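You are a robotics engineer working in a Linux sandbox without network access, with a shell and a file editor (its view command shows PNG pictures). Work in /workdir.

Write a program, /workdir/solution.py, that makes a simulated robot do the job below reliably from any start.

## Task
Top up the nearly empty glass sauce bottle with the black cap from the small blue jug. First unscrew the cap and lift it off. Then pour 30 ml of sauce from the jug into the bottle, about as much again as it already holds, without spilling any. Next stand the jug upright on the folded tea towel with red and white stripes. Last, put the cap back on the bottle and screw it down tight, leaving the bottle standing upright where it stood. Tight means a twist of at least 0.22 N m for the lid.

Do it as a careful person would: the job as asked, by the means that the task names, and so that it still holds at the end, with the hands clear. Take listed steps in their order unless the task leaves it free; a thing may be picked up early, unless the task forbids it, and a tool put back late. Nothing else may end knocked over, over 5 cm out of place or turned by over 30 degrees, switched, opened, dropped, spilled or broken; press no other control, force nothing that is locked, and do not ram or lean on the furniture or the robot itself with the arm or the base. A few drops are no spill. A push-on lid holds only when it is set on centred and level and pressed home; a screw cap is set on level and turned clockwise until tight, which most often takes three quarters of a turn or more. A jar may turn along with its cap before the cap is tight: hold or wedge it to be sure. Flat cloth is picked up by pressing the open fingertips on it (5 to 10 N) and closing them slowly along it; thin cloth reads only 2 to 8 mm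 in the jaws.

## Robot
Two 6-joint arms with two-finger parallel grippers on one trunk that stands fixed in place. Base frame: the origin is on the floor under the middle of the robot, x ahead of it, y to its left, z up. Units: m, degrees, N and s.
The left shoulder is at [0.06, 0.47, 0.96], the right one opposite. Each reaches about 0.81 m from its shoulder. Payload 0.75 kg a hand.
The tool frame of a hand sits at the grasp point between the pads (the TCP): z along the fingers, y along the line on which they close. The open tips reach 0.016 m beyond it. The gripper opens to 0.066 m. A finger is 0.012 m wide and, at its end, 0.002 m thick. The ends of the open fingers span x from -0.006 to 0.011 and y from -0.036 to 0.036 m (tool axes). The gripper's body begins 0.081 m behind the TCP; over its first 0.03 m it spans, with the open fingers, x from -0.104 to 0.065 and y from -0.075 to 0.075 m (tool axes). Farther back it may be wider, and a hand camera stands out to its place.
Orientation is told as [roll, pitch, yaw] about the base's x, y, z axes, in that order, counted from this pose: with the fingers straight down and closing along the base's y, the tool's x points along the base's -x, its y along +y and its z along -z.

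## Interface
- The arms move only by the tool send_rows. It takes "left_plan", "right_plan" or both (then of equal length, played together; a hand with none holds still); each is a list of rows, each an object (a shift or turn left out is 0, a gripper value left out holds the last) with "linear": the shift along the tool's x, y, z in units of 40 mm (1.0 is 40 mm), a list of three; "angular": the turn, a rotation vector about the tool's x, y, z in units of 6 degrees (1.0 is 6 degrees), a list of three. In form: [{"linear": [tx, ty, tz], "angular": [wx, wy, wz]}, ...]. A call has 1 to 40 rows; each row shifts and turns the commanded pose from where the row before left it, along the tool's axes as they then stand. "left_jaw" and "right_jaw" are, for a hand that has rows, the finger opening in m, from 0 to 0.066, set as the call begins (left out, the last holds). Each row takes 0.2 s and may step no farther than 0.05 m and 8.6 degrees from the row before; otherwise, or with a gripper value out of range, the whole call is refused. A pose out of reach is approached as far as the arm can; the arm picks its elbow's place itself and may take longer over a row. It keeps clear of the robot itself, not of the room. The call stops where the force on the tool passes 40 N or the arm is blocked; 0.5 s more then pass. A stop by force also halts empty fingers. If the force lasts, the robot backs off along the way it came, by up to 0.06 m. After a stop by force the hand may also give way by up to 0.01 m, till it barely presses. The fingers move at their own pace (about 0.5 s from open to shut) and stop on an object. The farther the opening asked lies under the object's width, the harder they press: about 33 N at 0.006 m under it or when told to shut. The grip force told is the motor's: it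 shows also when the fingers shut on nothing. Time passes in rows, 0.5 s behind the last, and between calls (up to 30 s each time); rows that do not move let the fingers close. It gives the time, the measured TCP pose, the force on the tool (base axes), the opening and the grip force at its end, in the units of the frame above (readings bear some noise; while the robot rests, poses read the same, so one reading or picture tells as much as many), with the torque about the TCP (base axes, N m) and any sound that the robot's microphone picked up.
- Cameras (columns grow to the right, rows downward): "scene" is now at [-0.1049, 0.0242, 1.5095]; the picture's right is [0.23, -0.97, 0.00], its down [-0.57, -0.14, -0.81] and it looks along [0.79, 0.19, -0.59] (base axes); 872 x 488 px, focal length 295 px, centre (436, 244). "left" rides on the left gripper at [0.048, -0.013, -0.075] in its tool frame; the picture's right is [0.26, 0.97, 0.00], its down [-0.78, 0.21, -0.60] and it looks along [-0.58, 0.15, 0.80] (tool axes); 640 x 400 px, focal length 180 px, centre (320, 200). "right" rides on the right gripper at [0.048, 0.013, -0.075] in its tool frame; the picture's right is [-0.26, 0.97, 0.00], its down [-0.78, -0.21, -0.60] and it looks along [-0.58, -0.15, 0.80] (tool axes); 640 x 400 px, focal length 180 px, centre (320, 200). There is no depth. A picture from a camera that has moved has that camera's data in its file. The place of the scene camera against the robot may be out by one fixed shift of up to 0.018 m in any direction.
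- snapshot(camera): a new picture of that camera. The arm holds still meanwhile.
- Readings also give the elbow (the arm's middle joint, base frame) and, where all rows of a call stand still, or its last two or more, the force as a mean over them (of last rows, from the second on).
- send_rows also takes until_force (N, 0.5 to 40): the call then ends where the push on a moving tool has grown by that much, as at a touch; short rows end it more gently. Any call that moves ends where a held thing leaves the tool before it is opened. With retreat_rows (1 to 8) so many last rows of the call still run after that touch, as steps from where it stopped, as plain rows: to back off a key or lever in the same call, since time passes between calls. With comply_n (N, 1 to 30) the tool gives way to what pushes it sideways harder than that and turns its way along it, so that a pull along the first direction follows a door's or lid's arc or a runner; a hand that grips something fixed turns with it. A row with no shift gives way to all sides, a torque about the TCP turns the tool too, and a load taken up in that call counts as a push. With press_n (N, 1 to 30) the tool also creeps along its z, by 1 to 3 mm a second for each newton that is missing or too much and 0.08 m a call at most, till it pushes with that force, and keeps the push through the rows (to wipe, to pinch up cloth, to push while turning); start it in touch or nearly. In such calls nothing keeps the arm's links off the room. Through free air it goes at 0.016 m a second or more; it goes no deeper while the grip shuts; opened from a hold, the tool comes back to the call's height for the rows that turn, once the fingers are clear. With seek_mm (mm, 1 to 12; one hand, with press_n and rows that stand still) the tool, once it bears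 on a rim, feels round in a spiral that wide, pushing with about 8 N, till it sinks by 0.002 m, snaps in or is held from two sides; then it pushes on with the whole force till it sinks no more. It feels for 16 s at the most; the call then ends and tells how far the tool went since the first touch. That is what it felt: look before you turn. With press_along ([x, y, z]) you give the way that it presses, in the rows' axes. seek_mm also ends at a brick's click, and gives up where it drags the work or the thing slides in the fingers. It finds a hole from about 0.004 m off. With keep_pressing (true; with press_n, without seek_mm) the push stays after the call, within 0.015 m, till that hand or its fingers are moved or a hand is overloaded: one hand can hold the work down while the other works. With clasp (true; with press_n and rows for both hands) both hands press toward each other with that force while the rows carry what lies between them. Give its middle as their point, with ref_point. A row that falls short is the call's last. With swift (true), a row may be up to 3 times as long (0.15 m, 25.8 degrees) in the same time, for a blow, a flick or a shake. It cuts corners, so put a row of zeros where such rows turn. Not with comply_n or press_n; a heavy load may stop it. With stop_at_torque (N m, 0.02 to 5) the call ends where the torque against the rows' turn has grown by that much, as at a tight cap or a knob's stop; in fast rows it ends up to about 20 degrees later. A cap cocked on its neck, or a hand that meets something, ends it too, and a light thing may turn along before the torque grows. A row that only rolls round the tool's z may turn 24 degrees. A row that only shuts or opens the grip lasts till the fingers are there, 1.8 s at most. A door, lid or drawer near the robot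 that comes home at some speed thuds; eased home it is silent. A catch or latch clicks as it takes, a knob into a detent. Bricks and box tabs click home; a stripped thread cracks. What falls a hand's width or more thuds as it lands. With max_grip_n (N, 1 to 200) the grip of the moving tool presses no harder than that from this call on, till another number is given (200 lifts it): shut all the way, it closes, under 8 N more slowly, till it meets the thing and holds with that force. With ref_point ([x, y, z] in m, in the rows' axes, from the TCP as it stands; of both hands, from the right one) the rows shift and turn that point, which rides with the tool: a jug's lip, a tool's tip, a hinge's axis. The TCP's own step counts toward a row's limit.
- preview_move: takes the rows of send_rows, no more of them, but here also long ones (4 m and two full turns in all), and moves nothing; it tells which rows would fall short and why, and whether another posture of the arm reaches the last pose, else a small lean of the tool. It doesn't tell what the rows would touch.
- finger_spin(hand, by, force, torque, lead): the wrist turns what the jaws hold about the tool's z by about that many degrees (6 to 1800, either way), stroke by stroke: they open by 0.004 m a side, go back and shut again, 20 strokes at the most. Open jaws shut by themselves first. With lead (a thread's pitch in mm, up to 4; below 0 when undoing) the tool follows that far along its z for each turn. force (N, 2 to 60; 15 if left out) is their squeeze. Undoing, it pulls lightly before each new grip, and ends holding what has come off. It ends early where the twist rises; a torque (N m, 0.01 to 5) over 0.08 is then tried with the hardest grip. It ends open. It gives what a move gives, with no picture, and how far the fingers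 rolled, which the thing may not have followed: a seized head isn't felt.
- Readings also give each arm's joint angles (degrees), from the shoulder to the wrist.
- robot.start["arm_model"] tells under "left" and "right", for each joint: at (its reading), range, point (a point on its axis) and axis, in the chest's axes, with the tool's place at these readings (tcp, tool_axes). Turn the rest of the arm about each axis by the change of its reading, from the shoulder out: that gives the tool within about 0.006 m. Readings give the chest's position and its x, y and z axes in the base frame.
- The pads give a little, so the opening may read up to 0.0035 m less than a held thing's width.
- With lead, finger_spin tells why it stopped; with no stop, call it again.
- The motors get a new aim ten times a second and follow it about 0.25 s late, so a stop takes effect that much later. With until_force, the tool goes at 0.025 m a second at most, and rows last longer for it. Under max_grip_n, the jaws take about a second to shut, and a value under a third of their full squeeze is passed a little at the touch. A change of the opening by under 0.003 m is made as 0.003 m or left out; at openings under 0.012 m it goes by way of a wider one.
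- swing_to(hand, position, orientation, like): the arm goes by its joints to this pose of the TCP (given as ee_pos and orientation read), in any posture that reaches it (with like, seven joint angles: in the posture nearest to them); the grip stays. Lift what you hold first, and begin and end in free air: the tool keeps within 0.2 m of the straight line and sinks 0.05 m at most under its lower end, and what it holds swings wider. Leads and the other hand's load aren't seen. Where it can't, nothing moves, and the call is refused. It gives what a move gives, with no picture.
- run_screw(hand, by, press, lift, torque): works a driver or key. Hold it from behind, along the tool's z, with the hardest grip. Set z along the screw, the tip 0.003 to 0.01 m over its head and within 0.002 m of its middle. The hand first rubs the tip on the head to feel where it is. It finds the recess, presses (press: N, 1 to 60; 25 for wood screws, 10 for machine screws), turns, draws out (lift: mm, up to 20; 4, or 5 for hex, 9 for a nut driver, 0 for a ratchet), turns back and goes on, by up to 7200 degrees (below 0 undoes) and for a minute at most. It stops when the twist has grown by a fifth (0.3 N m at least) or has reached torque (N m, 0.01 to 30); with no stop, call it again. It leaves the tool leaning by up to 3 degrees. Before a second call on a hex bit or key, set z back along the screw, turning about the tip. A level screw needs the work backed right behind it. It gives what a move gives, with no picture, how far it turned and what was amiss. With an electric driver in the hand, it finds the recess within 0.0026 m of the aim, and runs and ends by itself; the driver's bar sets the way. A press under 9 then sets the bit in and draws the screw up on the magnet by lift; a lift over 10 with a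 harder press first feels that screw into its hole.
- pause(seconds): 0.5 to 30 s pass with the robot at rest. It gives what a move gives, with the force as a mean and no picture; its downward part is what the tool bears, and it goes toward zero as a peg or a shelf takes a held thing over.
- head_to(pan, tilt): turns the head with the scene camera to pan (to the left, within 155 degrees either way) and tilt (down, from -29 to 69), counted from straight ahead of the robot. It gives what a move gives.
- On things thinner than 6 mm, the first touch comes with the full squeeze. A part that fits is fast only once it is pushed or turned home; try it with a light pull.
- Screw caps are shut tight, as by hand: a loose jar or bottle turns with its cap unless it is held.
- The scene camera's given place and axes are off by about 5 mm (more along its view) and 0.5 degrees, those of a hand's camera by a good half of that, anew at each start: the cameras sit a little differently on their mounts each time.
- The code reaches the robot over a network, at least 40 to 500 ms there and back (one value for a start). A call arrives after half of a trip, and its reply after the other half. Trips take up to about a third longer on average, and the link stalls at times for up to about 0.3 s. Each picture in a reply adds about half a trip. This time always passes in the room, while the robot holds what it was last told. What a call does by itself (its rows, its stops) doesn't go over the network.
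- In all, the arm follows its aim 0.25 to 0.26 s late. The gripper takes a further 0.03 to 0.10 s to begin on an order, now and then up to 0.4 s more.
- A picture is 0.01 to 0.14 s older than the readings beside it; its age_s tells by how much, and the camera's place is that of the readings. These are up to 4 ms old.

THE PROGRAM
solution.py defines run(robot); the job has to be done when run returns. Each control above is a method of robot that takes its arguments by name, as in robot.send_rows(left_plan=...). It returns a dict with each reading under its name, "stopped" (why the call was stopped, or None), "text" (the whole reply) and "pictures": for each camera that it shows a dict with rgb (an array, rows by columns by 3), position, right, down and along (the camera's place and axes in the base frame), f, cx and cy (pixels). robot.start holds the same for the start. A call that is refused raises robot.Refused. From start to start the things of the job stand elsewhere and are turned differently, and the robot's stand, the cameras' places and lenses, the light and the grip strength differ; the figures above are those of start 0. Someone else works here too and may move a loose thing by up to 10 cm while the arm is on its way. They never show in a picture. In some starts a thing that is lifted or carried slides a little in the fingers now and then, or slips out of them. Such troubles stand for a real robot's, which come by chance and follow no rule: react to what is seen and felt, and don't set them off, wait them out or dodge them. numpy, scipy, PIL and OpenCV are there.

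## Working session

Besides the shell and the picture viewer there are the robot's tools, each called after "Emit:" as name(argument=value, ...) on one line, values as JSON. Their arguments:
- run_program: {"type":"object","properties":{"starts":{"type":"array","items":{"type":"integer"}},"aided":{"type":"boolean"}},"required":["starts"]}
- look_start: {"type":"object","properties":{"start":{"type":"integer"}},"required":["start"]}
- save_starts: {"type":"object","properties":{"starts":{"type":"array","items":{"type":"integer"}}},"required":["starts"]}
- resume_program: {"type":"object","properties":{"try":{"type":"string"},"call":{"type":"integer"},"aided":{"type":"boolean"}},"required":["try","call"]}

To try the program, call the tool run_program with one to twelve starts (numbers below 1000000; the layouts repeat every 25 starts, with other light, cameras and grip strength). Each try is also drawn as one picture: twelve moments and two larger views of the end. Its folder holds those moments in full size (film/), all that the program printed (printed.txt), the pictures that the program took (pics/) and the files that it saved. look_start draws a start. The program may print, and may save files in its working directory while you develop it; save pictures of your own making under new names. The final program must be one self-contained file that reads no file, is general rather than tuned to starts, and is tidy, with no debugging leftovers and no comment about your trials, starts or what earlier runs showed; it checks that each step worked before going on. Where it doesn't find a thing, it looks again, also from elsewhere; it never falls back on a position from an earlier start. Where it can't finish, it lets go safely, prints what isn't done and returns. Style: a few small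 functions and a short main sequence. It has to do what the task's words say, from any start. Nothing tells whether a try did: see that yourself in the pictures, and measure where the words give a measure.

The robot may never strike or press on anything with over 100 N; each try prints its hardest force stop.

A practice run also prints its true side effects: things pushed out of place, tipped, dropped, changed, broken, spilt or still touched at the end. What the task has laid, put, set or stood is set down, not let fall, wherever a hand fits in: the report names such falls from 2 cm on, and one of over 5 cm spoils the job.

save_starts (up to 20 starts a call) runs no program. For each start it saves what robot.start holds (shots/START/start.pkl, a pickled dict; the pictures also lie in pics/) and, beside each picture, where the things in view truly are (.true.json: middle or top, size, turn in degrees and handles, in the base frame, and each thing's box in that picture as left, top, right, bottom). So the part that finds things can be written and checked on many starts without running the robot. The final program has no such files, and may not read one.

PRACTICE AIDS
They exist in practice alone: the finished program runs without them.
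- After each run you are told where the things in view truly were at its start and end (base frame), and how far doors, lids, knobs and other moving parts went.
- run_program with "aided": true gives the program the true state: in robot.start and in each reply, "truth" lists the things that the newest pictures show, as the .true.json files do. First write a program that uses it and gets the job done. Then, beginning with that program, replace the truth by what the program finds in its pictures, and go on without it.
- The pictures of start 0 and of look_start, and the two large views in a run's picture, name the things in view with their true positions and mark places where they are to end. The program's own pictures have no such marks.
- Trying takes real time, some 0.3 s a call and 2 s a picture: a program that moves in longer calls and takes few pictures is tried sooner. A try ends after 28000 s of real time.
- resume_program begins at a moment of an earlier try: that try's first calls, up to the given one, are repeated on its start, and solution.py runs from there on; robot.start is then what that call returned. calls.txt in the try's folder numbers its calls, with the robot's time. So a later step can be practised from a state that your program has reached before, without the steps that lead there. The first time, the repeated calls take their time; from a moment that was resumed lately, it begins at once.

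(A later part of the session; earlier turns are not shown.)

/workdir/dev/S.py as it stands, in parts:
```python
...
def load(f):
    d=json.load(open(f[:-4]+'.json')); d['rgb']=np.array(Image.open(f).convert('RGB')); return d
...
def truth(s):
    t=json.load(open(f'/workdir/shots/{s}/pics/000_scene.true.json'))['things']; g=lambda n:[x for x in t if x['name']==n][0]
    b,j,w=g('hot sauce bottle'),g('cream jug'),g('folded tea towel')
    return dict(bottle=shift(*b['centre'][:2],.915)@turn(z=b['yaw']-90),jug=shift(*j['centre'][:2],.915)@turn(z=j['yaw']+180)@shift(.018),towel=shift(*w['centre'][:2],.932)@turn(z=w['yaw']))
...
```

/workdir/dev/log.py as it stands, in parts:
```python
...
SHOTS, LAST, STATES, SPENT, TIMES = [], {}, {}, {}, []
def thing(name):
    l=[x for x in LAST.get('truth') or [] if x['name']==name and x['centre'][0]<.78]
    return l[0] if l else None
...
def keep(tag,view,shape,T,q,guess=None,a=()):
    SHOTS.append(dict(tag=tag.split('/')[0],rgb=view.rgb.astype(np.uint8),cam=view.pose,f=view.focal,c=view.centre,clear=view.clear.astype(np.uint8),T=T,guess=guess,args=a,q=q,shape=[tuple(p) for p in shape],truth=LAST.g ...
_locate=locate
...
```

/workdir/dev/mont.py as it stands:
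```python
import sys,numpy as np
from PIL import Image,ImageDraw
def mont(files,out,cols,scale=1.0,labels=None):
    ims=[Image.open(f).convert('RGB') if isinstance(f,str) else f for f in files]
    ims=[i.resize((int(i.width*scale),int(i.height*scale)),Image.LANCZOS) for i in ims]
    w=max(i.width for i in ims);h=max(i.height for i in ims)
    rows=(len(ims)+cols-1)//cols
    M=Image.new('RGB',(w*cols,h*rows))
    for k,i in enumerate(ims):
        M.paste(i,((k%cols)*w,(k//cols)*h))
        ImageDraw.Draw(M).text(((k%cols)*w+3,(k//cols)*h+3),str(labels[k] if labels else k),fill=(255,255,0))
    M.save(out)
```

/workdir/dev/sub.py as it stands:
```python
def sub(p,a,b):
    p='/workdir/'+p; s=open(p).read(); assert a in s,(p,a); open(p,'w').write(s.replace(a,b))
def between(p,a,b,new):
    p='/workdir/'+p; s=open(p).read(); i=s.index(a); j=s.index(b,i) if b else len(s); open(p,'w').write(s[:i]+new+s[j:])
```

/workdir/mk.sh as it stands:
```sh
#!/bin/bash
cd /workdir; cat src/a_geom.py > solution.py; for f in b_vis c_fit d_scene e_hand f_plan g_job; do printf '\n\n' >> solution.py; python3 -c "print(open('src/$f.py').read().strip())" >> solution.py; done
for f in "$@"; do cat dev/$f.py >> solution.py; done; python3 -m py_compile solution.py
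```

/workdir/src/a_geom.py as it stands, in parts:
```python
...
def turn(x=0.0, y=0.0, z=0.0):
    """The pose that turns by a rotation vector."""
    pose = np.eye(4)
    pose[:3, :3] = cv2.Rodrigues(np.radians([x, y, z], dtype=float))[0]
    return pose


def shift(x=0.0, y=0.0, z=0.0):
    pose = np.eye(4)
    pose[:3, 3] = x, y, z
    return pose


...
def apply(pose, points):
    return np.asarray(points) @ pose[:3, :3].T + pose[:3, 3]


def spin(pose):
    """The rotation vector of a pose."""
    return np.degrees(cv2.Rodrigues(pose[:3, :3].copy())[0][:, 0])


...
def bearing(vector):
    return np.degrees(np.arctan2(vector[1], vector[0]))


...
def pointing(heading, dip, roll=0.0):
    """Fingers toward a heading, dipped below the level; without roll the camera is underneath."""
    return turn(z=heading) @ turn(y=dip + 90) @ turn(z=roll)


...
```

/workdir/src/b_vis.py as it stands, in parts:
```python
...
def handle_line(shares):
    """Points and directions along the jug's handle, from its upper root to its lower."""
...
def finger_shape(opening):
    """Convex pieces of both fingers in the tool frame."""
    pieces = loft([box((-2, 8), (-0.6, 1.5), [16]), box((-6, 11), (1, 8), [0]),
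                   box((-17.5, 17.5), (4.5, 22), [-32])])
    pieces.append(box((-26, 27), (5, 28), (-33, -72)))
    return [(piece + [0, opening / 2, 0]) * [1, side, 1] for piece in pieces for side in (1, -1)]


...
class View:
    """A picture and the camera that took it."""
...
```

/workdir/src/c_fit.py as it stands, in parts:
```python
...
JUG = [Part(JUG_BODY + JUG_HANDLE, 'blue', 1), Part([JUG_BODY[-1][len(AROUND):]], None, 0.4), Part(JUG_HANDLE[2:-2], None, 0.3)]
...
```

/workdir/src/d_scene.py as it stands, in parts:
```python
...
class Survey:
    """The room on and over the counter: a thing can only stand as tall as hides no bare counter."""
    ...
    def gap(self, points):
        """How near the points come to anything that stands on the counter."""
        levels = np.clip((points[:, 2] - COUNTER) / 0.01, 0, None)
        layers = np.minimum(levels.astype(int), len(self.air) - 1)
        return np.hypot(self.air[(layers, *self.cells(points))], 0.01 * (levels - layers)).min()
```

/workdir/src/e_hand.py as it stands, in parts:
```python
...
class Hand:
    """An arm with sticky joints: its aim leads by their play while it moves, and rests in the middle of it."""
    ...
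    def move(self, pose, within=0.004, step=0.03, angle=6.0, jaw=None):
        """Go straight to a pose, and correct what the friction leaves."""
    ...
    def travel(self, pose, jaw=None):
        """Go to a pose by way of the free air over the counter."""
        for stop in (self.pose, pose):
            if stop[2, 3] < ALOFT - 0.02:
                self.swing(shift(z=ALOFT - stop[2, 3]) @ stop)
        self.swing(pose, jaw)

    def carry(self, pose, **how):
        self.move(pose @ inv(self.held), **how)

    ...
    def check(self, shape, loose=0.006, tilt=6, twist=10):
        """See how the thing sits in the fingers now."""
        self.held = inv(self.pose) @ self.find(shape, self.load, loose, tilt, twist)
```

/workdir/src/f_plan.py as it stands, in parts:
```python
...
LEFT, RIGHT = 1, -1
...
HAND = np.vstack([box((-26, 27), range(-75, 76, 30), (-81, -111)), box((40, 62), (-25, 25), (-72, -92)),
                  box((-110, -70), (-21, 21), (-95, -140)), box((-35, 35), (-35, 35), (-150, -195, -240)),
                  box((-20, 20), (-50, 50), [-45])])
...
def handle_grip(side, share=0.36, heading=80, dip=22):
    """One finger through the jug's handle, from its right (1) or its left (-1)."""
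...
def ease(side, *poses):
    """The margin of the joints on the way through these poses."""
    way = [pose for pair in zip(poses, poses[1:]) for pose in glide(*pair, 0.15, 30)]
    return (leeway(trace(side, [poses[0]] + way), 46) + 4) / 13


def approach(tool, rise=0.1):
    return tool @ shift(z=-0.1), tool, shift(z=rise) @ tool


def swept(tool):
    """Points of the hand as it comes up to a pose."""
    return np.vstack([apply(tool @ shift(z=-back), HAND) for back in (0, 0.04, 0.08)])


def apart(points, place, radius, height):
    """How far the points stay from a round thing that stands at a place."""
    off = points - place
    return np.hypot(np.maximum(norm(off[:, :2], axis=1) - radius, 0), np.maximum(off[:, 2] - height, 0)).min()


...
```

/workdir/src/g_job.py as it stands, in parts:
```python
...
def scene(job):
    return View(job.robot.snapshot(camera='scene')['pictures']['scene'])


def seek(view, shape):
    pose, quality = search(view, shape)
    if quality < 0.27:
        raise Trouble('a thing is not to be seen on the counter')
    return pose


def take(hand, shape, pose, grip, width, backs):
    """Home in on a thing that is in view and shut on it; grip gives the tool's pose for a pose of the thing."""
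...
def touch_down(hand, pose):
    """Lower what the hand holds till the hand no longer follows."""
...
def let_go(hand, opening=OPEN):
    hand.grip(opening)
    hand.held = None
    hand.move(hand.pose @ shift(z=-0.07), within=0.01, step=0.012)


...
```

Emit:
run_program(starts=[0,16,1,2,4,5,8,9], aided=true)

```text
start 0: the program ran to its end; ended at 84 s after 49 calls; force stops 0; side effects: cream jug is still touched; picture: runs/027_start0/film.png
truly, at the start (base frame, m): hot sauce bottle middle [0.542, 0.097, 0.999], turned 124.0 degrees; cream jug middle [0.482, 0.187, 0.965], turned 180.0 degrees; folded tea towel middle [0.366, -0.09, 0.923], turned 151.0 degrees; lid middle [0.542, 0.097, 1.078], turned 124.0 degrees; empty seltzer can middle [0.368, 0.485, 0.976], turned -90.0 degrees; empty seltzer can middle [0.368, 0.4, 0.976], turned -90.0 degrees; empty seltzer can middle [0.368, 0.57, 0.976], turned -90.0 degrees; date stamp middle [0.378, 0.247, 0.954], turned -90.0 degrees; can crusher ram middle [0.628, 0.45, 1.134], slid to -0.0 (shut 0.0, open 0.126); label card middle [0.538, 0.277, 0.916], turned 0.0 degrees; can crusher lever middle [0.675, 0.406, 1.301], turned to -0.0 degrees (shut 0.0, open 115.0)
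truly, at the end (base frame, m): hot sauce bottle middle [0.542, 0.097, 0.999], turned 124.0 degrees; cream jug middle [0.454, 0.179, 1.103], turned 178.0 degrees; folded tea towel middle [0.366, -0.09, 0.923], turned 151.0 degrees; lid middle [0.542, 0.097, 1.078], turned 124.0 degrees; date stamp middle [0.378, 0.247, 0.954], turned -90.0 degrees; label card middle [0.538, 0.277, 0.916], turned 0.0 degrees; empty carton middle [0.7, 0.05, 1.032], turned -90.0 degrees; empty seltzer can middle [0.368, 0.4, 0.976], turned -90.0 degrees; can crusher ram middle [0.628, 0.45, 1.134], slid to -0.0 (shut 0.0, open 0.126); can crusher lever middle [0.675, 0.406, 1.301], turned to -0.0 degrees (shut 0.0, open 115.0); empty carton middle [0.7, -0.065, 1.032], turned -90.0 degrees; empty seltzer can middle [0.368, 0.485, 0.976], turned -90.0 degrees; spare jar middle [0.81, 0.15, 0.976], turned -180.0 degrees; returns cupboard drawer middle [0.489, 0.17, 0.751], slid to 0.0 (shut 0.0, open 0.42); empty seltzer can middle [0.368, 0.57, 0.976], turned -90.0 degrees; empty carton middle [0.7, -0.18, 1.032], turned -90.0 degrees
truly, parts that move: can crusher ram slides from 0 (shut) to 126 (open) mm: -0 at the start, -0 to -0 on the way, -0 at the end; can crusher lever turns from 0 (shut) to 115 (open) degrees: -0 at the start, -0 to -0 on the way, -0 at the end; returns cupboard drawer slides from 0 (shut) to 420 (open) mm: 0 at the start, 0 to 0 on the way, 0 at the end
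==  test at call 0
[1] #0 test/seek scene q0.54 [481. 180.] -1 
plan take the jug [30, 45] [1.  1.2 0.7 2.1]
[4] #1 test q0.65 [20 -4  8] [-1 -1 -1] 
[8] #2 test q0.58 [-1  2 -2] [1 0 0] 
[11] #3 test q0.54 [-1  0  0] [1 0 0] 
[14] test left grip 0.059 hot s[542  97 999]y124.0t0 cream[484 185 965]y179.0t0 lid[ 542   97 1078]y124.0t0
44s h5 d0 t0 w59 f33 | 45s h13 d0 t1 w59 f33 | 46s h19 d0 t1 w59 f33 | 47s h24 d-0 t1 w59 f33 | 48s h30 d-0 t1 w59 f33 | 49s h37 d0 t1 w59 f33 | 50s h46 d-0 t1 w59 f34 | 52s h55 d0 t1 w59 f33 | 53s h84 d-1 t1 w59 f33 | 54s h115 d-1 t1 w59 f33 | 55s h145 d-1 t1 w59 f33 | 83s h139 d-0 t1 w59 f33
calls 49 clock 83.3 real 216 {'snapshot': 6.5, 'send_rows': 189.7} cpu 13 22:32:38

start 16: the program ran to its end; ended at 65 s after 47 calls; force stops 0; side effects: cream jug is still touched; picture: runs/027_start16/film.png
truly, at the start (base frame, m): hot sauce bottle middle [0.602, 0.052, 0.999], turned 175.0 degrees; cream jug middle [0.48, 0.193, 0.965], turned 105.0 degrees; folded tea towel middle [0.395, -0.091, 0.923], turned -84.0 degrees; lid middle [0.602, 0.052, 1.078], turned 175.0 degrees; empty seltzer can middle [0.368, 0.55, 0.976], turned -90.0 degrees; empty seltzer can middle [0.368, 0.635, 0.976], turned -90.0 degrees; date stamp middle [0.378, 0.3, 0.954], turned -90.0 degrees; empty seltzer can middle [0.368, 0.72, 0.976], turned -90.0 degrees; can crusher ram middle [0.628, 0.6, 1.134], slid to -0.0 (shut 0.0, open 0.126); label card middle [0.538, 0.33, 0.916], turned 0.0 degrees; can crusher lever middle [0.675, 0.556, 1.301], turned to -0.0 degrees (shut 0.0, open 115.0)
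truly, at the end (base frame, m): hot sauce bottle middle [0.602, 0.052, 0.999], turned 175.0 degrees; cream jug middle [0.457, 0.198, 1.101], turned 104.0 degrees; folded tea towel middle [0.395, -0.091, 0.923], turned -84.0 degrees; lid middle [0.602, 0.052, 1.078], turned 175.0 degrees; date stamp middle [0.378, 0.3, 0.954], turned -90.0 degrees; empty carton middle [0.7, 0.2, 1.032], turned -90.0 degrees; empty carton middle [0.7, 0.085, 1.032], turned -90.0 degrees; label card middle [0.538, 0.33, 0.916], turned 0.0 degrees; empty carton middle [0.7, -0.03, 1.032], turned -90.0 degrees; lid middle [0.81, 0.3, 1.034], turned 180.0 degrees; returns cupboard drawer middle [0.489, 0.32, 0.751], slid to 0.0 (shut 0.0, open 0.42); empty seltzer can middle [0.368, 0.55, 0.976], turned -90.0 degrees
truly, parts that move: can crusher ram slides from 0 (shut) to 126 (open) mm: -0 at the start, -0 to -0 on the way, -0 at the end; can crusher lever turns from 0 (shut) to 115 (open) degrees: -0 at the start, -0 to -0 on the way, -0 at the end; returns cupboard drawer slides from 0 (shut) to 420 (open) mm: 0 at the start, 0 to 0 on the way, 0 at the end
==  test at call 0
[1] #0 test/seek scene q0.56 [466. 179.] -75 
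plan take the jug [340, 45] [1.4 1.2 0.4 2.6]
[4] #1 test q0.57 [26 -4  2] [ 2 -2  1] 
[7] #2 test q0.56 [-2 -1 -1] [-1 -1  0] 
[9] #3 test q0.55 [-1  0  0] [0 0 0] 
[12] test left grip 0.0594 hot s[602  52 999]y175.0t0 cream[483 192 965]y107.0t0 lid[ 602   52 1078]y175.0t0
35s h3 d0 t0 w59 f34 | 36s h8 d-0 t1 w59 f33 | 37s h13 d1 t1 w59 f33 | 38s h20 d0 t1 w59 f33 | 39s h27 d-0 t1 w59 f33 | 40s h34 d0 t2 w59 f33 | 40s h42 d-1 t2 w59 f33 | 41s h50 d-1 t2 w59 f33 | 42s h76 d-1 t2 w59 f33 | 43s h113 d-1 t1 w59 f34 | 44s h144 d-2 t1 w59 f33 | 65s h140 d-5 t4 w57 f32
calls 47 clock 64.9 real 182 {'snapshot': 7.0, 'send_rows': 153.0} cpu 13 22:31:33

start 1: the program ran to its end; ended at 78 s after 50 calls; force stops 0; side effects: cream jug is still touched; picture: runs/027_start1/film.png
truly, at the start (base frame, m): hot sauce bottle middle [0.551, 0.11, 0.999], turned -127.0 degrees; cream jug middle [0.482, 0.248, 0.965], turned 180.0 degrees; folded tea towel middle [0.448, -0.057, 0.923], turned 110.0 degrees; lid middle [0.551, 0.11, 1.078], turned -127.0 degrees; empty seltzer can middle [0.368, 0.55, 0.976], turned -90.0 degrees; empty seltzer can middle [0.368, 0.635, 0.976], turned -90.0 degrees; date stamp middle [0.378, 0.308, 0.954], turned -90.0 degrees; empty seltzer can middle [0.368, 0.72, 0.976], turned -90.0 degrees; can crusher ram middle [0.628, 0.6, 1.134], slid to -0.0 (shut 0.0, open 0.126); label card middle [0.538, 0.338, 0.916], turned 0.0 degrees; can crusher lever middle [0.675, 0.556, 1.301], turned to -0.0 degrees (shut 0.0, open 115.0)
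truly, at the end (base frame, m): hot sauce bottle middle [0.551, 0.11, 0.999], turned -127.0 degrees; cream jug middle [0.449, 0.246, 1.105], turned -179.0 degrees; folded tea towel middle [0.448, -0.057, 0.923], turned 110.0 degrees; lid middle [0.551, 0.11, 1.078], turned -127.0 degrees; date stamp middle [0.378, 0.308, 0.954], turned -90.0 degrees; label card middle [0.538, 0.338, 0.916], turned 0.0 degrees; empty carton middle [0.7, 0.2, 1.032], turned -90.0 degrees; empty carton middle [0.7, 0.085, 1.032], turned -90.0 degrees; empty seltzer can middle [0.368, 0.55, 0.976], turned -90.0 degrees; empty carton middle [0.7, -0.03, 1.032], turned -90.0 degrees; can crusher ram middle [0.628, 0.6, 1.134], slid to -0.0 (shut 0.0, open 0.126); returns cupboard drawer middle [0.489, 0.32, 0.751], slid to 0.0 (shut 0.0, open 0.42); can crusher lever middle [0.675, 0.556, 1.301], turned to -0.0 degrees (shut 0.0, open 115.0); empty seltzer can middle [0.368, 0.635, 0.976], turned -90.0 degrees
truly, parts that move: can crusher ram slides from 0 (shut) to 126 (open) mm: -0 at the start, -0 to -0 on the way, -0 at the end; can crusher lever turns from 0 (shut) to 115 (open) degrees: -0 at the start, -0 to -0 on the way, -0 at the end; returns cupboard drawer slides from 0 (shut) to 420 (open) mm: 0 at the start, 0 to 0 on the way, 0 at the end
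==  test at call 0
[1] #0 test/seek scene q0.55 [485. 249.] 1 
plan take the jug [40, 45] [0.6 1.2 0.8 2.6]
[4] #1 test q0.64 [  8   3 -10] [-2  3  1] 
[8] #2 test q0.58 [2 0 3] [-1  0  1] 
[12] #3 test q0.53 [1 1 1] [ 0  0 -1] 
[15] test left grip 0.0611 hot s[551 110 999]y-127.0t0 cream[482 248 965]y-180.0t0 lid[ 551  110 1078]y-127.0t0
44s h2 d0 t1 w61 f33 | 45s h6 d1 t1 w61 f33 | 46s h12 d1 t1 w61 f33 | 47s h19 d-0 t1 w61 f33 | 48s h27 d0 t1 w61 f33 | 49s h34 d1 t1 w61 f33 | 50s h42 d1 t1 w61 f33 | 51s h50 d0 t1 w61 f33 | 52s h76 d-0 t1 w61 f33 | 53s h112 d0 t1 w61 f33 | 54s h143 d-0 t1 w61 f34 | 78s h140 d0 t1 w61 f32
calls 50 clock 77.9 real 197 {'snapshot': 6.0, 'send_rows': 170.0} cpu 14 22:32:34

start 2: the program ran to its end; ended at 56 s after 38 calls; force stops 1, the hardest at 40 N; side effects: cream jug is still touched; picture: runs/027_start2/film.png
truly, at the start (base frame, m): hot sauce bottle middle [0.401, -0.003, 0.999], turned -9.0 degrees; cream jug middle [0.508, 0.11, 0.965], turned -179.0 degrees; folded tea towel middle [0.545, -0.206, 0.923], turned 176.0 degrees; lid middle [0.401, -0.003, 1.078], turned -9.0 degrees; empty seltzer can middle [0.368, 0.435, 0.976], turned -90.0 degrees; empty seltzer can middle [0.368, 0.52, 0.976], turned -90.0 degrees; empty seltzer can middle [0.368, 0.35, 0.976], turned -90.0 degrees; can crusher ram middle [0.628, 0.4, 1.134], slid to -0.0 (shut 0.0, open 0.126); date stamp middle [0.378, 0.173, 0.954], turned -90.0 degrees; can crusher lever middle [0.675, 0.356, 1.301], turned to -0.0 degrees (shut 0.0, open 115.0); dirty plate middle [0.458, 0.78, 0.927], turned 180.0 degrees; label card middle [0.538, 0.203, 0.916], turned 0.0 degrees
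truly, at the end (base frame, m): hot sauce bottle middle [0.401, -0.003, 0.999], turned -9.0 degrees; cream jug middle [0.488, 0.102, 1.056], turned 180.0 degrees; folded tea towel middle [0.545, -0.206, 0.923], turned 176.0 degrees; lid middle [0.401, -0.003, 1.078], turned -9.0 degrees; date stamp middle [0.378, 0.173, 0.954], turned -90.0 degrees; label card middle [0.538, 0.203, 0.916], turned 0.0 degrees; empty carton middle [0.7, 0.0, 1.032], turned -90.0 degrees; empty carton middle [0.7, -0.115, 1.032], turned -90.0 degrees; lid middle [0.81, 0.1, 1.034], turned 180.0 degrees; empty seltzer can middle [0.368, 0.35, 0.976], turned -90.0 degrees; can crusher ram middle [0.628, 0.4, 1.134], slid to -0.0 (shut 0.0, open 0.126); spare jar middle [0.81, 0.1, 0.976], turned -180.0 degrees; returns cupboard drawer middle [0.489, 0.12, 0.751], slid to 0.0 (shut 0.0, open 0.42); can crusher lever middle [0.675, 0.356, 1.301], turned to -0.0 degrees (shut 0.0, open 115.0); empty seltzer can middle [0.368, 0.435, 0.976], turned -90.0 degrees; empty carton middle [0.7, -0.23, 1.032], turned -90.0 degrees
truly, parts that move: can crusher ram slides from 0 (shut) to 126 (open) mm: -0 at the start, -0 to -0 on the way, -0 at the end; can crusher lever turns from 0 (shut) to 115 (open) degrees: -0 at the start, -0 to -0 on the way, -0 at the end; returns cupboard drawer slides from 0 (shut) to 420 (open) mm: 0 at the start, 0 to 0 on the way, 0 at the end
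==  test at call 0
[1] #0 test/seek scene q0.57 [506. 116.] 1 
plan take the jug [10, 45] [1.8 1.2 0.6 1.4]
[4] #1 test q0.50 [22  0 12] [ 1 -1  2] 
[7] #2 test q0.54 [ 2 -3 -5] [0 0 0] 
[9] #3 test q0.52 [-1 -1 -1] [0 0 0] 
[11] test left grip 0.0593 hot s[401  -3 999]y-9.0t0 cream[507 111 965]y-179.0t0 lid[ 401   -3 1078]y-9.0t0
[38] test/go/follow/send ['stopped in row 1 (left hand): the force on the tool passed its limit at 40 N (the readings are from after the stop); the commanded pose is now the measured one']
33s h3 d0 t1 w59 f33 | 34s h12 d1 t0 w59 f32 | 34s h19 d0 t1 w59 f33 | 35s h24 d0 t1 w59 f33 | 36s h31 d1 t1 w59 f32 | 37s h40 d0 t1 w59 f33 | 38s h48 d1 t1 w59 f33 | 38s h56 d1 t1 w59 f33 | 39s h83 d0 t1 w59 f33 | 40s h115 d1 t1 w59 f33 | 41s h141 d6 t1 w59 f33 | 42s h138 d2 t1 w59 f33 | 43s h131 d-3 t3 w59 f33 | 44s h138 d11 t1 w59 f32 | 44s h133 d-7 t4 w59 f33 | 46s h144 d1 t1 w59 f32 | 46s h132 d-5 t4 w59 f32 | 47s h143 d-1 t1 w59 f32 | 48s h134 d1 t2 w59 f33 | 49s h142 d8 t1 w59 f33 | 50s h133 d-5 t4 w59 f32 | 51s h141 d8 t1 w59 f33 | 52s h136 d-9 t4 w59 f33 | 52s h139 d11 t1 w59 f33 | 53s h133 d-9 t4 w59 f33 | 55s h110 d6 t3 w59 f32 | 56s h90 d2 t7 w59 f32STOP
calls 38 clock 55.8 real 152 {'snapshot': 6.1, 'send_rows': 125.0} cpu 13 22:31:33

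start 4: the program ran to its end; ended at 44 s after 24 calls; force stops 1, the hardest at 40 N; side effects: cream jug is still touched; cream jug does not stay where it was left; picture: runs/027_start4/film.png
truly, at the start (base frame, m): hot sauce bottle middle [0.434, 0.073, 0.999], turned -60.0 degrees; cream jug middle [0.534, 0.097, 0.965], turned 86.0 degrees; folded tea towel middle [0.495, -0.242, 0.923], turned -133.0 degrees; lid middle [0.434, 0.073, 1.078], turned -60.0 degrees; empty seltzer can middle [0.368, 0.435, 0.976], turned -90.0 degrees; empty seltzer can middle [0.368, 0.52, 0.976], turned -90.0 degrees; empty seltzer can middle [0.368, 0.35, 0.976], turned -90.0 degrees; date stamp middle [0.378, 0.227, 0.954], turned -90.0 degrees; can crusher ram middle [0.628, 0.4, 1.134], slid to -0.0 (shut 0.0, open 0.126); label card middle [0.538, 0.257, 0.916], turned 0.0 degrees; dirty plate middle [0.458, 0.78, 0.927], turned 180.0 degrees; can crusher lever middle [0.675, 0.356, 1.301], turned to -0.0 degrees (shut 0.0, open 115.0)
truly, at the end (base frame, m): hot sauce bottle middle [0.434, 0.073, 0.999], turned -60.0 degrees; cream jug middle [0.52, 0.096, 1.079], turned 87.0 degrees; folded tea towel middle [0.495, -0.242, 0.923], turned -133.0 degrees; lid middle [0.434, 0.073, 1.078], turned -60.0 degrees; empty carton middle [0.7, 0.0, 1.032], turned -90.0 degrees; date stamp middle [0.378, 0.227, 0.954], turned -90.0 degrees; label card middle [0.538, 0.257, 0.916], turned 0.0 degrees; empty carton middle [0.7, -0.115, 1.032], turned -90.0 degrees; lid middle [0.81, 0.1, 1.034], turned 180.0 degrees; spare jar middle [0.81, 0.1, 0.976], turned -180.0 degrees; can crusher ram middle [0.628, 0.4, 1.134], slid to -0.0 (shut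 0.0, open 0.126); empty seltzer can middle [0.368, 0.35, 0.976], turned -90.0 degrees; can crusher lever middle [0.675, 0.356, 1.301], turned to -0.0 degrees (shut 0.0, open 115.0); empty carton middle [0.7, -0.23, 1.032], turned -90.0 degrees; returns cupboard drawer middle [0.489, 0.12, 0.751], slid to 0.0 (shut 0.0, open 0.42); empty seltzer can middle [0.368, 0.435, 0.976], turned -90.0 degrees
truly, parts that move: can crusher ram slides from 0 (shut) to 126 (open) mm: -0 at the start, -0 to -0 on the way, -0 at the end; can crusher lever turns from 0 (shut) to 115 (open) degrees: -0 at the start, -0 to -0 on the way, -0 at the end; returns cupboard drawer slides from 0 (shut) to 420 (open) mm: 0 at the start, 0 to 0 on the way, 0 at the end
==  test at call 0
[1] #0 test/seek scene q0.49 [530.  75.] -94 
plan take the jug [20, 45] [1.4 1.2 0.8 1. ]
[4] #1 test q0.57 [ 3  5 12] [-2  2  0] 
[7] #2 test q0.52 [ 1  2 -2] [0 0 0] 
[9] #3 test q0.50 [ 1  1 -1] [0 0 0] 
[11] test left grip 0.0598 hot s[434  73 999]y-60.0t0 cream[533  97 965]y86.0t0 lid[ 434   73 1078]y-60.0t0
[24] test/go/follow/send ['stopped in row 1 (left hand): the force on the tool passed its limit at 40 N (the readings are from after the stop); the commanded pose is now the measured one']
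32s h4 d-0 t1 w60 f33 | 33s h9 d-0 t1 w60 f33 | 34s h17 d0 t1 w60 f33 | 35s h24 d1 t1 w60 f33 | 36s h32 d1 t1 w60 f33 | 37s h41 d0 t1 w60 f33 | 38s h51 d1 t1 w60 f34 | 39s h59 d0 t1 w60 f33 | 40s h82 d0 t1 w60 f33 | 41s h112 d1 t1 w60 f33 | 42s h140 d1 t1 w60 f33 | 43s h140 d1 t1 w60 f33 | 44s h113 d1 t4 w59 f33STOP
calls 24 clock 44.3 real 121 {'snapshot': 7.9, 'send_rows': 95.1} cpu 11 22:31:33

start 5: the program ran to its end; ended at 61 s after 48 calls; force stops 0; side effects: cream jug is still touched; picture: runs/027_start5/film.png
truly, at the start (base frame, m): hot sauce bottle middle [0.604, 0.152, 0.999], turned 116.0 degrees; cream jug middle [0.534, 0.272, 0.965], turned 164.0 degrees; folded tea towel middle [0.444, -0.07, 0.923], turned -155.0 degrees; lid middle [0.604, 0.152, 1.078], turned 116.0 degrees; empty seltzer can middle [0.368, 0.55, 0.976], turned -90.0 degrees; empty seltzer can middle [0.368, 0.635, 0.976], turned -90.0 degrees; date stamp middle [0.411, 0.34, 0.954], turned -90.0 degrees; empty seltzer can middle [0.368, 0.72, 0.976], turned -90.0 degrees; can crusher ram middle [0.628, 0.6, 1.134], slid to -0.0 (shut 0.0, open 0.126); label card middle [0.571, 0.37, 0.916], turned 0.0 degrees; can crusher lever middle [0.675, 0.556, 1.301], turned to -0.0 degrees (shut 0.0, open 115.0)
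truly, at the end (base frame, m): hot sauce bottle middle [0.604, 0.152, 0.999], turned 116.0 degrees; cream jug middle [0.506, 0.27, 1.105], turned 165.0 degrees; folded tea towel middle [0.444, -0.07, 0.923], turned -155.0 degrees; lid middle [0.604, 0.152, 1.078], turned 116.0 degrees; empty carton middle [0.7, 0.2, 1.032], turned -90.0 degrees; date stamp middle [0.411, 0.34, 0.954], turned -90.0 degrees; label card middle [0.571, 0.37, 0.916], turned 0.0 degrees; empty carton middle [0.7, 0.085, 1.032], turned -90.0 degrees; lid middle [0.81, 0.3, 1.034], turned 180.0 degrees; spare jar middle [0.81, 0.3, 0.976], turned -180.0 degrees; can crusher ram middle [0.628, 0.6, 1.134], slid to -0.0 (shut 0.0, open 0.126); empty seltzer can middle [0.368, 0.55, 0.976], turned -90.0 degrees; can crusher lever middle [0.675, 0.556, 1.301], turned to -0.0 degrees (shut 0.0, open 115.0); empty carton middle [0.7, -0.03, 1.032], turned -90.0 degrees; returns cupboard drawer middle [0.489, 0.32, 0.751], slid to 0.0 (shut 0.0, open 0.42); empty seltzer can middle [0.368, 0.635, 0.976], turned -90.0 degrees
truly, parts that move: can crusher ram slides from 0 (shut) to 126 (open) mm: -0 at the start, -0 to -0 on the way, -0 at the end; can crusher lever turns from 0 (shut) to 115 (open) degrees: -0 at the start, -0 to -0 on the way, -0 at the end; returns cupboard drawer slides from 0 (shut) to 420 (open) mm: 0 at the start, 0 to 0 on the way, 0 at the end
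==  test at call 0
[1] #0 test/seek scene q0.50 [529. 263.] -15 
plan take the jug [20, 45] [1.4 1.2 0.5 2.7]
[4] #1 test q0.49 [  7   1 -10] [-7  3  2] 
[7] #2 test q0.50 [7 4 7] [0 0 1] 
[10] #3 test q0.47 [2 1 1] [0 0 0] 
[13] test left grip 0.0615 hot s[604 152 999]y116.0t0 cream[534 270 965]y163.0t0 lid[ 604  152 1078]y116.0t0
35s h0 d-0 t0 w62 f33 | 36s h5 d-0 t1 w62 f33 | 36s h11 d0 t1 w62 f32 | 37s h19 d0 t1 w62 f34 | 38s h27 d-0 t1 w62 f33 | 39s h35 d-0 t0 w62 f33 | 39s h43 d0 t0 w62 f33 | 40s h51 d-0 t0 w62 f33 | 41s h77 d0 t0 w62 f33 | 42s h108 d-0 t0 w62 f33 | 42s h142 d-0 t0 w62 f33 | 61s h140 d-0 t0 w62 f33
calls 48 clock 60.7 real 157 {'snapshot': 4.7, 'send_rows': 132.7} cpu 14 22:32:37

start 8: the program ran to its end; ended at 54 s after 28 calls; force stops 1, the hardest at 40 N; side effects: bottle tipped; bottle was pushed out of place; cream jug is still touched; picture: runs/027_start8/film.png
truly, at the start (base frame, m): hot sauce bottle middle [0.44, 0.062, 0.999], turned -133.0 degrees; cream jug middle [0.554, 0.107, 0.965], turned -171.0 degrees; folded tea towel middle [0.514, -0.104, 0.923], turned -3.0 degrees; lid middle [0.44, 0.062, 1.078], turned -133.0 degrees; empty seltzer can middle [0.368, 0.45, 0.976], turned -90.0 degrees; empty seltzer can middle [0.368, 0.535, 0.976], turned -90.0 degrees; empty seltzer can middle [0.368, 0.62, 0.976], turned -90.0 degrees; can crusher ram middle [0.628, 0.5, 1.134], slid to -0.0 (shut 0.0, open 0.126); date stamp middle [0.378, 0.183, 0.954], turned -90.0 degrees; can crusher lever middle [0.675, 0.456, 1.301], turned to -0.0 degrees (shut 0.0, open 115.0); label card middle [0.538, 0.213, 0.916], turned 0.0 degrees
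truly, at the end (base frame, m): hot sauce bottle middle [0.406, 0.046, 0.939], turned -88.0 degrees; cream jug middle [0.554, 0.105, 1.066], turned -171.0 degrees; folded tea towel middle [0.514, -0.104, 0.923], turned -3.0 degrees; lid middle [0.486, 0.049, 0.939], turned -88.0 degrees; empty carton middle [0.7, 0.1, 1.032], turned -90.0 degrees; empty carton middle [0.7, -0.015, 1.032], turned -90.0 degrees; label card middle [0.538, 0.213, 0.916], turned 0.0 degrees; date stamp middle [0.378, 0.183, 0.954], turned -90.0 degrees; lid middle [0.81, 0.2, 1.034], turned 180.0 degrees; empty carton middle [0.7, -0.13, 1.032], turned -90.0 degrees; spare jar middle [0.81, 0.2, 0.976], turned -180.0 degrees; returns cupboard drawer middle [0.489, 0.22, 0.751], slid to 0.0 (shut 0.0, open 0.42); can crusher ram middle [0.628, 0.5, 1.134], slid to -0.0 (shut 0.0, open 0.126); can crusher lever middle [0.675, 0.456, 1.301], turned to -0.0 degrees (shut 0.0, open 115.0); empty seltzer can middle [0.368, 0.45, 0.976], turned -90.0 degrees
truly, parts that move: can crusher ram slides from 0 (shut) to 126 (open) mm: -0 at the start, -0 to -0 on the way, -0 at the end; can crusher lever turns from 0 (shut) to 115 (open) degrees: -0 at the start, -0 to -0 on the way, -0 at the end; returns cupboard drawer slides from 0 (shut) to 420 (open) mm: 0 at the start, 0 to 0 on the way, 0 at the end
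==  test at call 0
[1] #0 test/seek scene q0.47 [557. 122.] 10 
plan take the jug [350, 45] [1.8 1.2 0.7 1.1]
[4] #1 test q0.46 [  7 -15   6] [ 1  1 -3] 
[9] #2 test q0.54 [ 2  2 -2] [ 0 -2  0] 
[10] test/move/follow/send ['heard: thud']
[14] #3 test q0.43 [ 0  0 -1] [0 0 0] 
[17] test left grip 0.0592 hot s[406  46 939]y-88.0t90 cream[554 107 965]y-171.0t0 lid[486  49 939]y-88.0t90
[28] test/go/follow/send ['stopped in row 1 (left hand): the force on the tool passed its limit at 40 N (the readings are from after the stop); the commanded pose is now the measured one']
45s h4 d0 t1 w59 f33 | 46s h9 d1 t1 w59 f33 | 47s h16 d-0 t1 w59 f32 | 48s h26 d0 t1 w59 f33 | 48s h32 d-0 t1 w59 f33 | 49s h40 d1 t1 w59 f33 | 50s h45 d1 t1 w59 f33 | 51s h54 d1 t1 w59 f33 | 52s h80 d0 t1 w59 f33 | 53s h108 d0 t1 w59 f33 | 54s h102 d0 t1 w59 f33STOP
calls 28 clock 53.9 real 150 {'snapshot': 7.3, 'send_rows': 118.8} cpu 13 22:31:33

start 9: the program ran to its end; ended at 69 s after 48 calls; force stops 0; side effects: cream jug is still touched; picture: runs/027_start9/film.png
truly, at the start (base frame, m): hot sauce bottle middle [0.5, 0.049, 0.999], turned -45.0 degrees; cream jug middle [0.597, 0.158, 0.965], turned -4.0 degrees; folded tea towel middle [0.49, -0.158, 0.923], turned 109.0 degrees; lid middle [0.5, 0.049, 1.078], turned -45.0 degrees; empty seltzer can middle [0.418, 0.45, 0.976], turned -90.0 degrees; empty seltzer can middle [0.418, 0.535, 0.976], turned -90.0 degrees; empty seltzer can middle [0.418, 0.62, 0.976], turned -90.0 degrees; date stamp middle [0.459, 0.24, 0.954], turned -90.0 degrees; can crusher ram middle [0.678, 0.5, 1.134], slid to -0.0 (shut 0.0, open 0.126); label card middle [0.619, 0.27, 0.916], turned 0.0 degrees; can crusher lever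 middle [0.725, 0.456, 1.301], turned to -0.0 degrees (shut 0.0, open 115.0)
truly, at the end (base frame, m): hot sauce bottle middle [0.5, 0.049, 0.999], turned -45.0 degrees; cream jug middle [0.568, 0.154, 1.099], turned -4.0 degrees; folded tea towel middle [0.49, -0.158, 0.923], turned 109.0 degrees; lid middle [0.5, 0.049, 1.078], turned -45.0 degrees; date stamp middle [0.459, 0.24, 0.954], turned -90.0 degrees; empty carton middle [0.75, 0.1, 1.032], turned -90.0 degrees; label card middle [0.619, 0.27, 0.916], turned 0.0 degrees; empty carton middle [0.75, -0.015, 1.032], turned -90.0 degrees; lid middle [0.86, 0.2, 1.034], turned 180.0 degrees; spare jar middle [0.86, 0.2, 0.976], turned -180.0 degrees; empty seltzer can middle [0.418, 0.45, 0.976], turned -90.0 degrees; can crusher ram middle [0.678, 0.5, 1.134], slid to -0.0 (shut 0.0, open 0.126); empty carton middle [0.75, -0.13, 1.032], turned -90.0 degrees; can crusher lever middle [0.725, 0.456, 1.301], turned to -0.0 degrees (shut 0.0, open 115.0); returns cupboard drawer middle [0.539, 0.22, 0.751], slid to 0.0 (shut 0.0, open 0.42); empty seltzer can middle [0.418, 0.535, 0.976], turned -90.0 degrees
truly, parts that move: can crusher ram slides from 0 (shut) to 126 (open) mm: -0 at the start, -0 to -0 on the way, -0 at the end; can crusher lever turns from 0 (shut) to 115 (open) degrees: -0 at the start, -0 to -0 on the way, -0 at the end; returns cupboard drawer slides from 0 (shut) to 420 (open) mm: 0 at the start, 0 to 0 on the way, 0 at the end
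==  test at call 0
[1] #0 test/seek scene q0.59 [577. 167.] 176 
plan take the jug [190, 45] [1.8 1.2 0.8 1.3]
[4] #1 test q0.55 [-10 -18   0] [-1  0 -3] 
[8] #2 test q0.51 [3 4 1] [  0   0 -11] 
[10] #3 test q0.49 [2 3 3] [ 0  0 -1] 
[13] test left grip 0.0602 hot s[500  49 999]y-45.0t0 cream[597 155 965]y-4.0t0 lid[ 500   49 1078]y-45.0t0
37s h4 d0 t1 w60 f33 | 38s h9 d0 t1 w60 f33 | 39s h14 d-1 t1 w60 f33 | 40s h18 d-1 t1 w60 f33 | 41s h24 d-0 t2 w60 f33 | 42s h31 d-1 t2 w60 f33 | 43s h41 d-1 t1 w60 f33 | 44s h47 d-1 t2 w60 f33 | 45s h78 d-1 t1 w60 f33 | 46s h118 d-1 t0 w60 f33 | 46s h142 d-1 t1 w60 f34 | 69s h134 d-1 t2 w60 f32
calls 48 clock 69.3 real 185 {'snapshot': 5.9, 'send_rows': 159.2} cpu 13 22:32:40
```

```bash
cd /workdir; export OMP_NUM_THREADS=1 OPENBLAS_NUM_THREADS=1; python3 - <<'E'
import sys; sys.path.insert(0,'dev')
from sub import *
between('src/f_plan.py','def handle_grip','def pouring','''def handle_grip(side, share=0.6, slant=32):
    """One finger through the jug's handle, from its right (1) or its left (-1)."""
    (point,), (along,) = handle_line([share])
    pose = np.eye(4)
    pose[:3] = np.array([along, np.cross([0, side, 0], along), [0, side, 0], point]).T
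    return pose @ turn(y=slant) @ shift(-0.003, 0, -0.001)


''')
E
grep -n "def handle_grip" -A10 src/f_plan.py; cd dev; cat > w2.py <<'E'
from S import *
V=[(.36,35),(.55,30),(.7,30),(.63,42)]
for v in V:
    g=handle_grip(1,*v); print(v,g[:3,2].round(2),apply(g,np.vstack([HAND]+finger_shape(.032)))[:,2].min().round(3),np.linalg.det(g))
for s in range(25):
    pic=load(f'/workdir/shots/{s}/pics/000_scene.png'); v=View(pic); T=truth(s); sv=Survey(v,T['jug'])
    for side in (1,-1):
        m=np.array([(sv.gap(swept(t)+[0,0,.02])/.05,ease(LEFT,*approach(t,.06)),apart(swept(t),T['bottle'][:3,3],.024,.17)/.05) for v in V for t in [T['jug']@handle_grip(side,*v)]])
        if np.sort(m.min(1))[1]>.15: print(s,side,m.min(1).round(1),m.min(0).round(1))
E
python3 w2.py
```

```text
28:def handle_grip(side, share=0.6, slant=32):
29-    """One finger through the jug's handle, from its right (1) or its left (-1)."""
30-    (point,), (along,) = handle_line([share])
31-    pose = np.eye(4)
32-    pose[:3] = np.array([along, np.cross([0, side, 0], along), [0, side, 0], point]).T
33-    return pose @ turn(y=slant) @ shift(-0.003, 0, -0.001)
34-
35-
36-def pouring(heading, tilt, rise=0.016):
37-    """The jug's pose against the bottle's foot, its lip over the mouth."""
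38-    return turn(z=heading) @ shift(-0.003, 0, MOUTH + rise) @ turn(y=tilt) @ shift(*-LIP)
(0.36, 35) [-0.4   0.82 -0.41] 0.047 1.0
(0.55, 30) [-0.02  0.87 -0.5 ] 0.049 1.0
(0.7, 30) [ 0.23  0.87 -0.45] 0.026 0.9999999999999998
(0.63, 42) [ 0.16  0.74 -0.65] 0.039 0.9999999999999999
3 -1 [0.1 1.6 0.8 1.4] [0.8 0.1 4. ]
11 -1 [0.1 0.2 0.4 0.6] [0.1 0.4 3.4]
19 -1 [  0.2   0.2 -11.    0.3] [  0.1 -11.    0.4]
21 1 [-2.2  0.4  0.2  0.5] [ 0.2 -2.2  1.3]
22 1 [0.2 0.2 0.1 0.3] [0.1 0.2 2.1]
```

```bash
cd /workdir; cat > dev/g4.py <<'E'
def locate(view,shape,guess,*a,**k):
    T,q=_locate(view,shape,guess,*a,**k); keep('t',view,shape,T,q,guess,a); return T,q
Hand.grip=_grip
def test(job):
    L=job.left; view=scene(job); seen=seek(view,JUG); side=max((1,-1),key=lambda s:ease(LEFT,*approach(seen@handle_grip(s),.06)))
    L.travel(shift(*seen[:3,3]+[0,0,.06])@pointing(bearing((seen@handle_grip(side))[:3,2]),45)@shift(z=-.17),.032); pose=seen
    for v in [(.55,30),(.63,42),(.7,30),(.36,35)]:
        grip=handle_grip(side,*v); out=[]
        if ease(LEFT,*approach(pose@grip,.06))<.05: continue
        def log(n,look=True):
            if look: L.check(JUG,tilt=10)
            h=grip@L.held; out.append(f"{n} t{thing('cream jug')['tilt']} w{L.opening*1000:.1f} {spin(h).round().astype(int)} m{norm(LAST['left_moment'][:2]):.2f}")
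        pose=take(L,JUG,pose,lambda p:p@grip,.009,(.06,.03)); log('shut',False)
        L.move(shift(z=.03)@L.pose,step=.008,within=.01); log('lift')
        up=shift(z=.05)@pose
        for dz in (.01,-.01,.01,0): L.carry(shift(z=dz)@up,within=.03)
        log('shake')
        L.carry(up@turn(y=-15),within=.03); job.robot.pause(seconds=4); log('back')
        print(v,' | '.join(out),flush=True)
        touch_down(L,pose); let_go(L,.032)
STEPS=[test]
E
./mk.sh log g4
```

```text
(no output)
```

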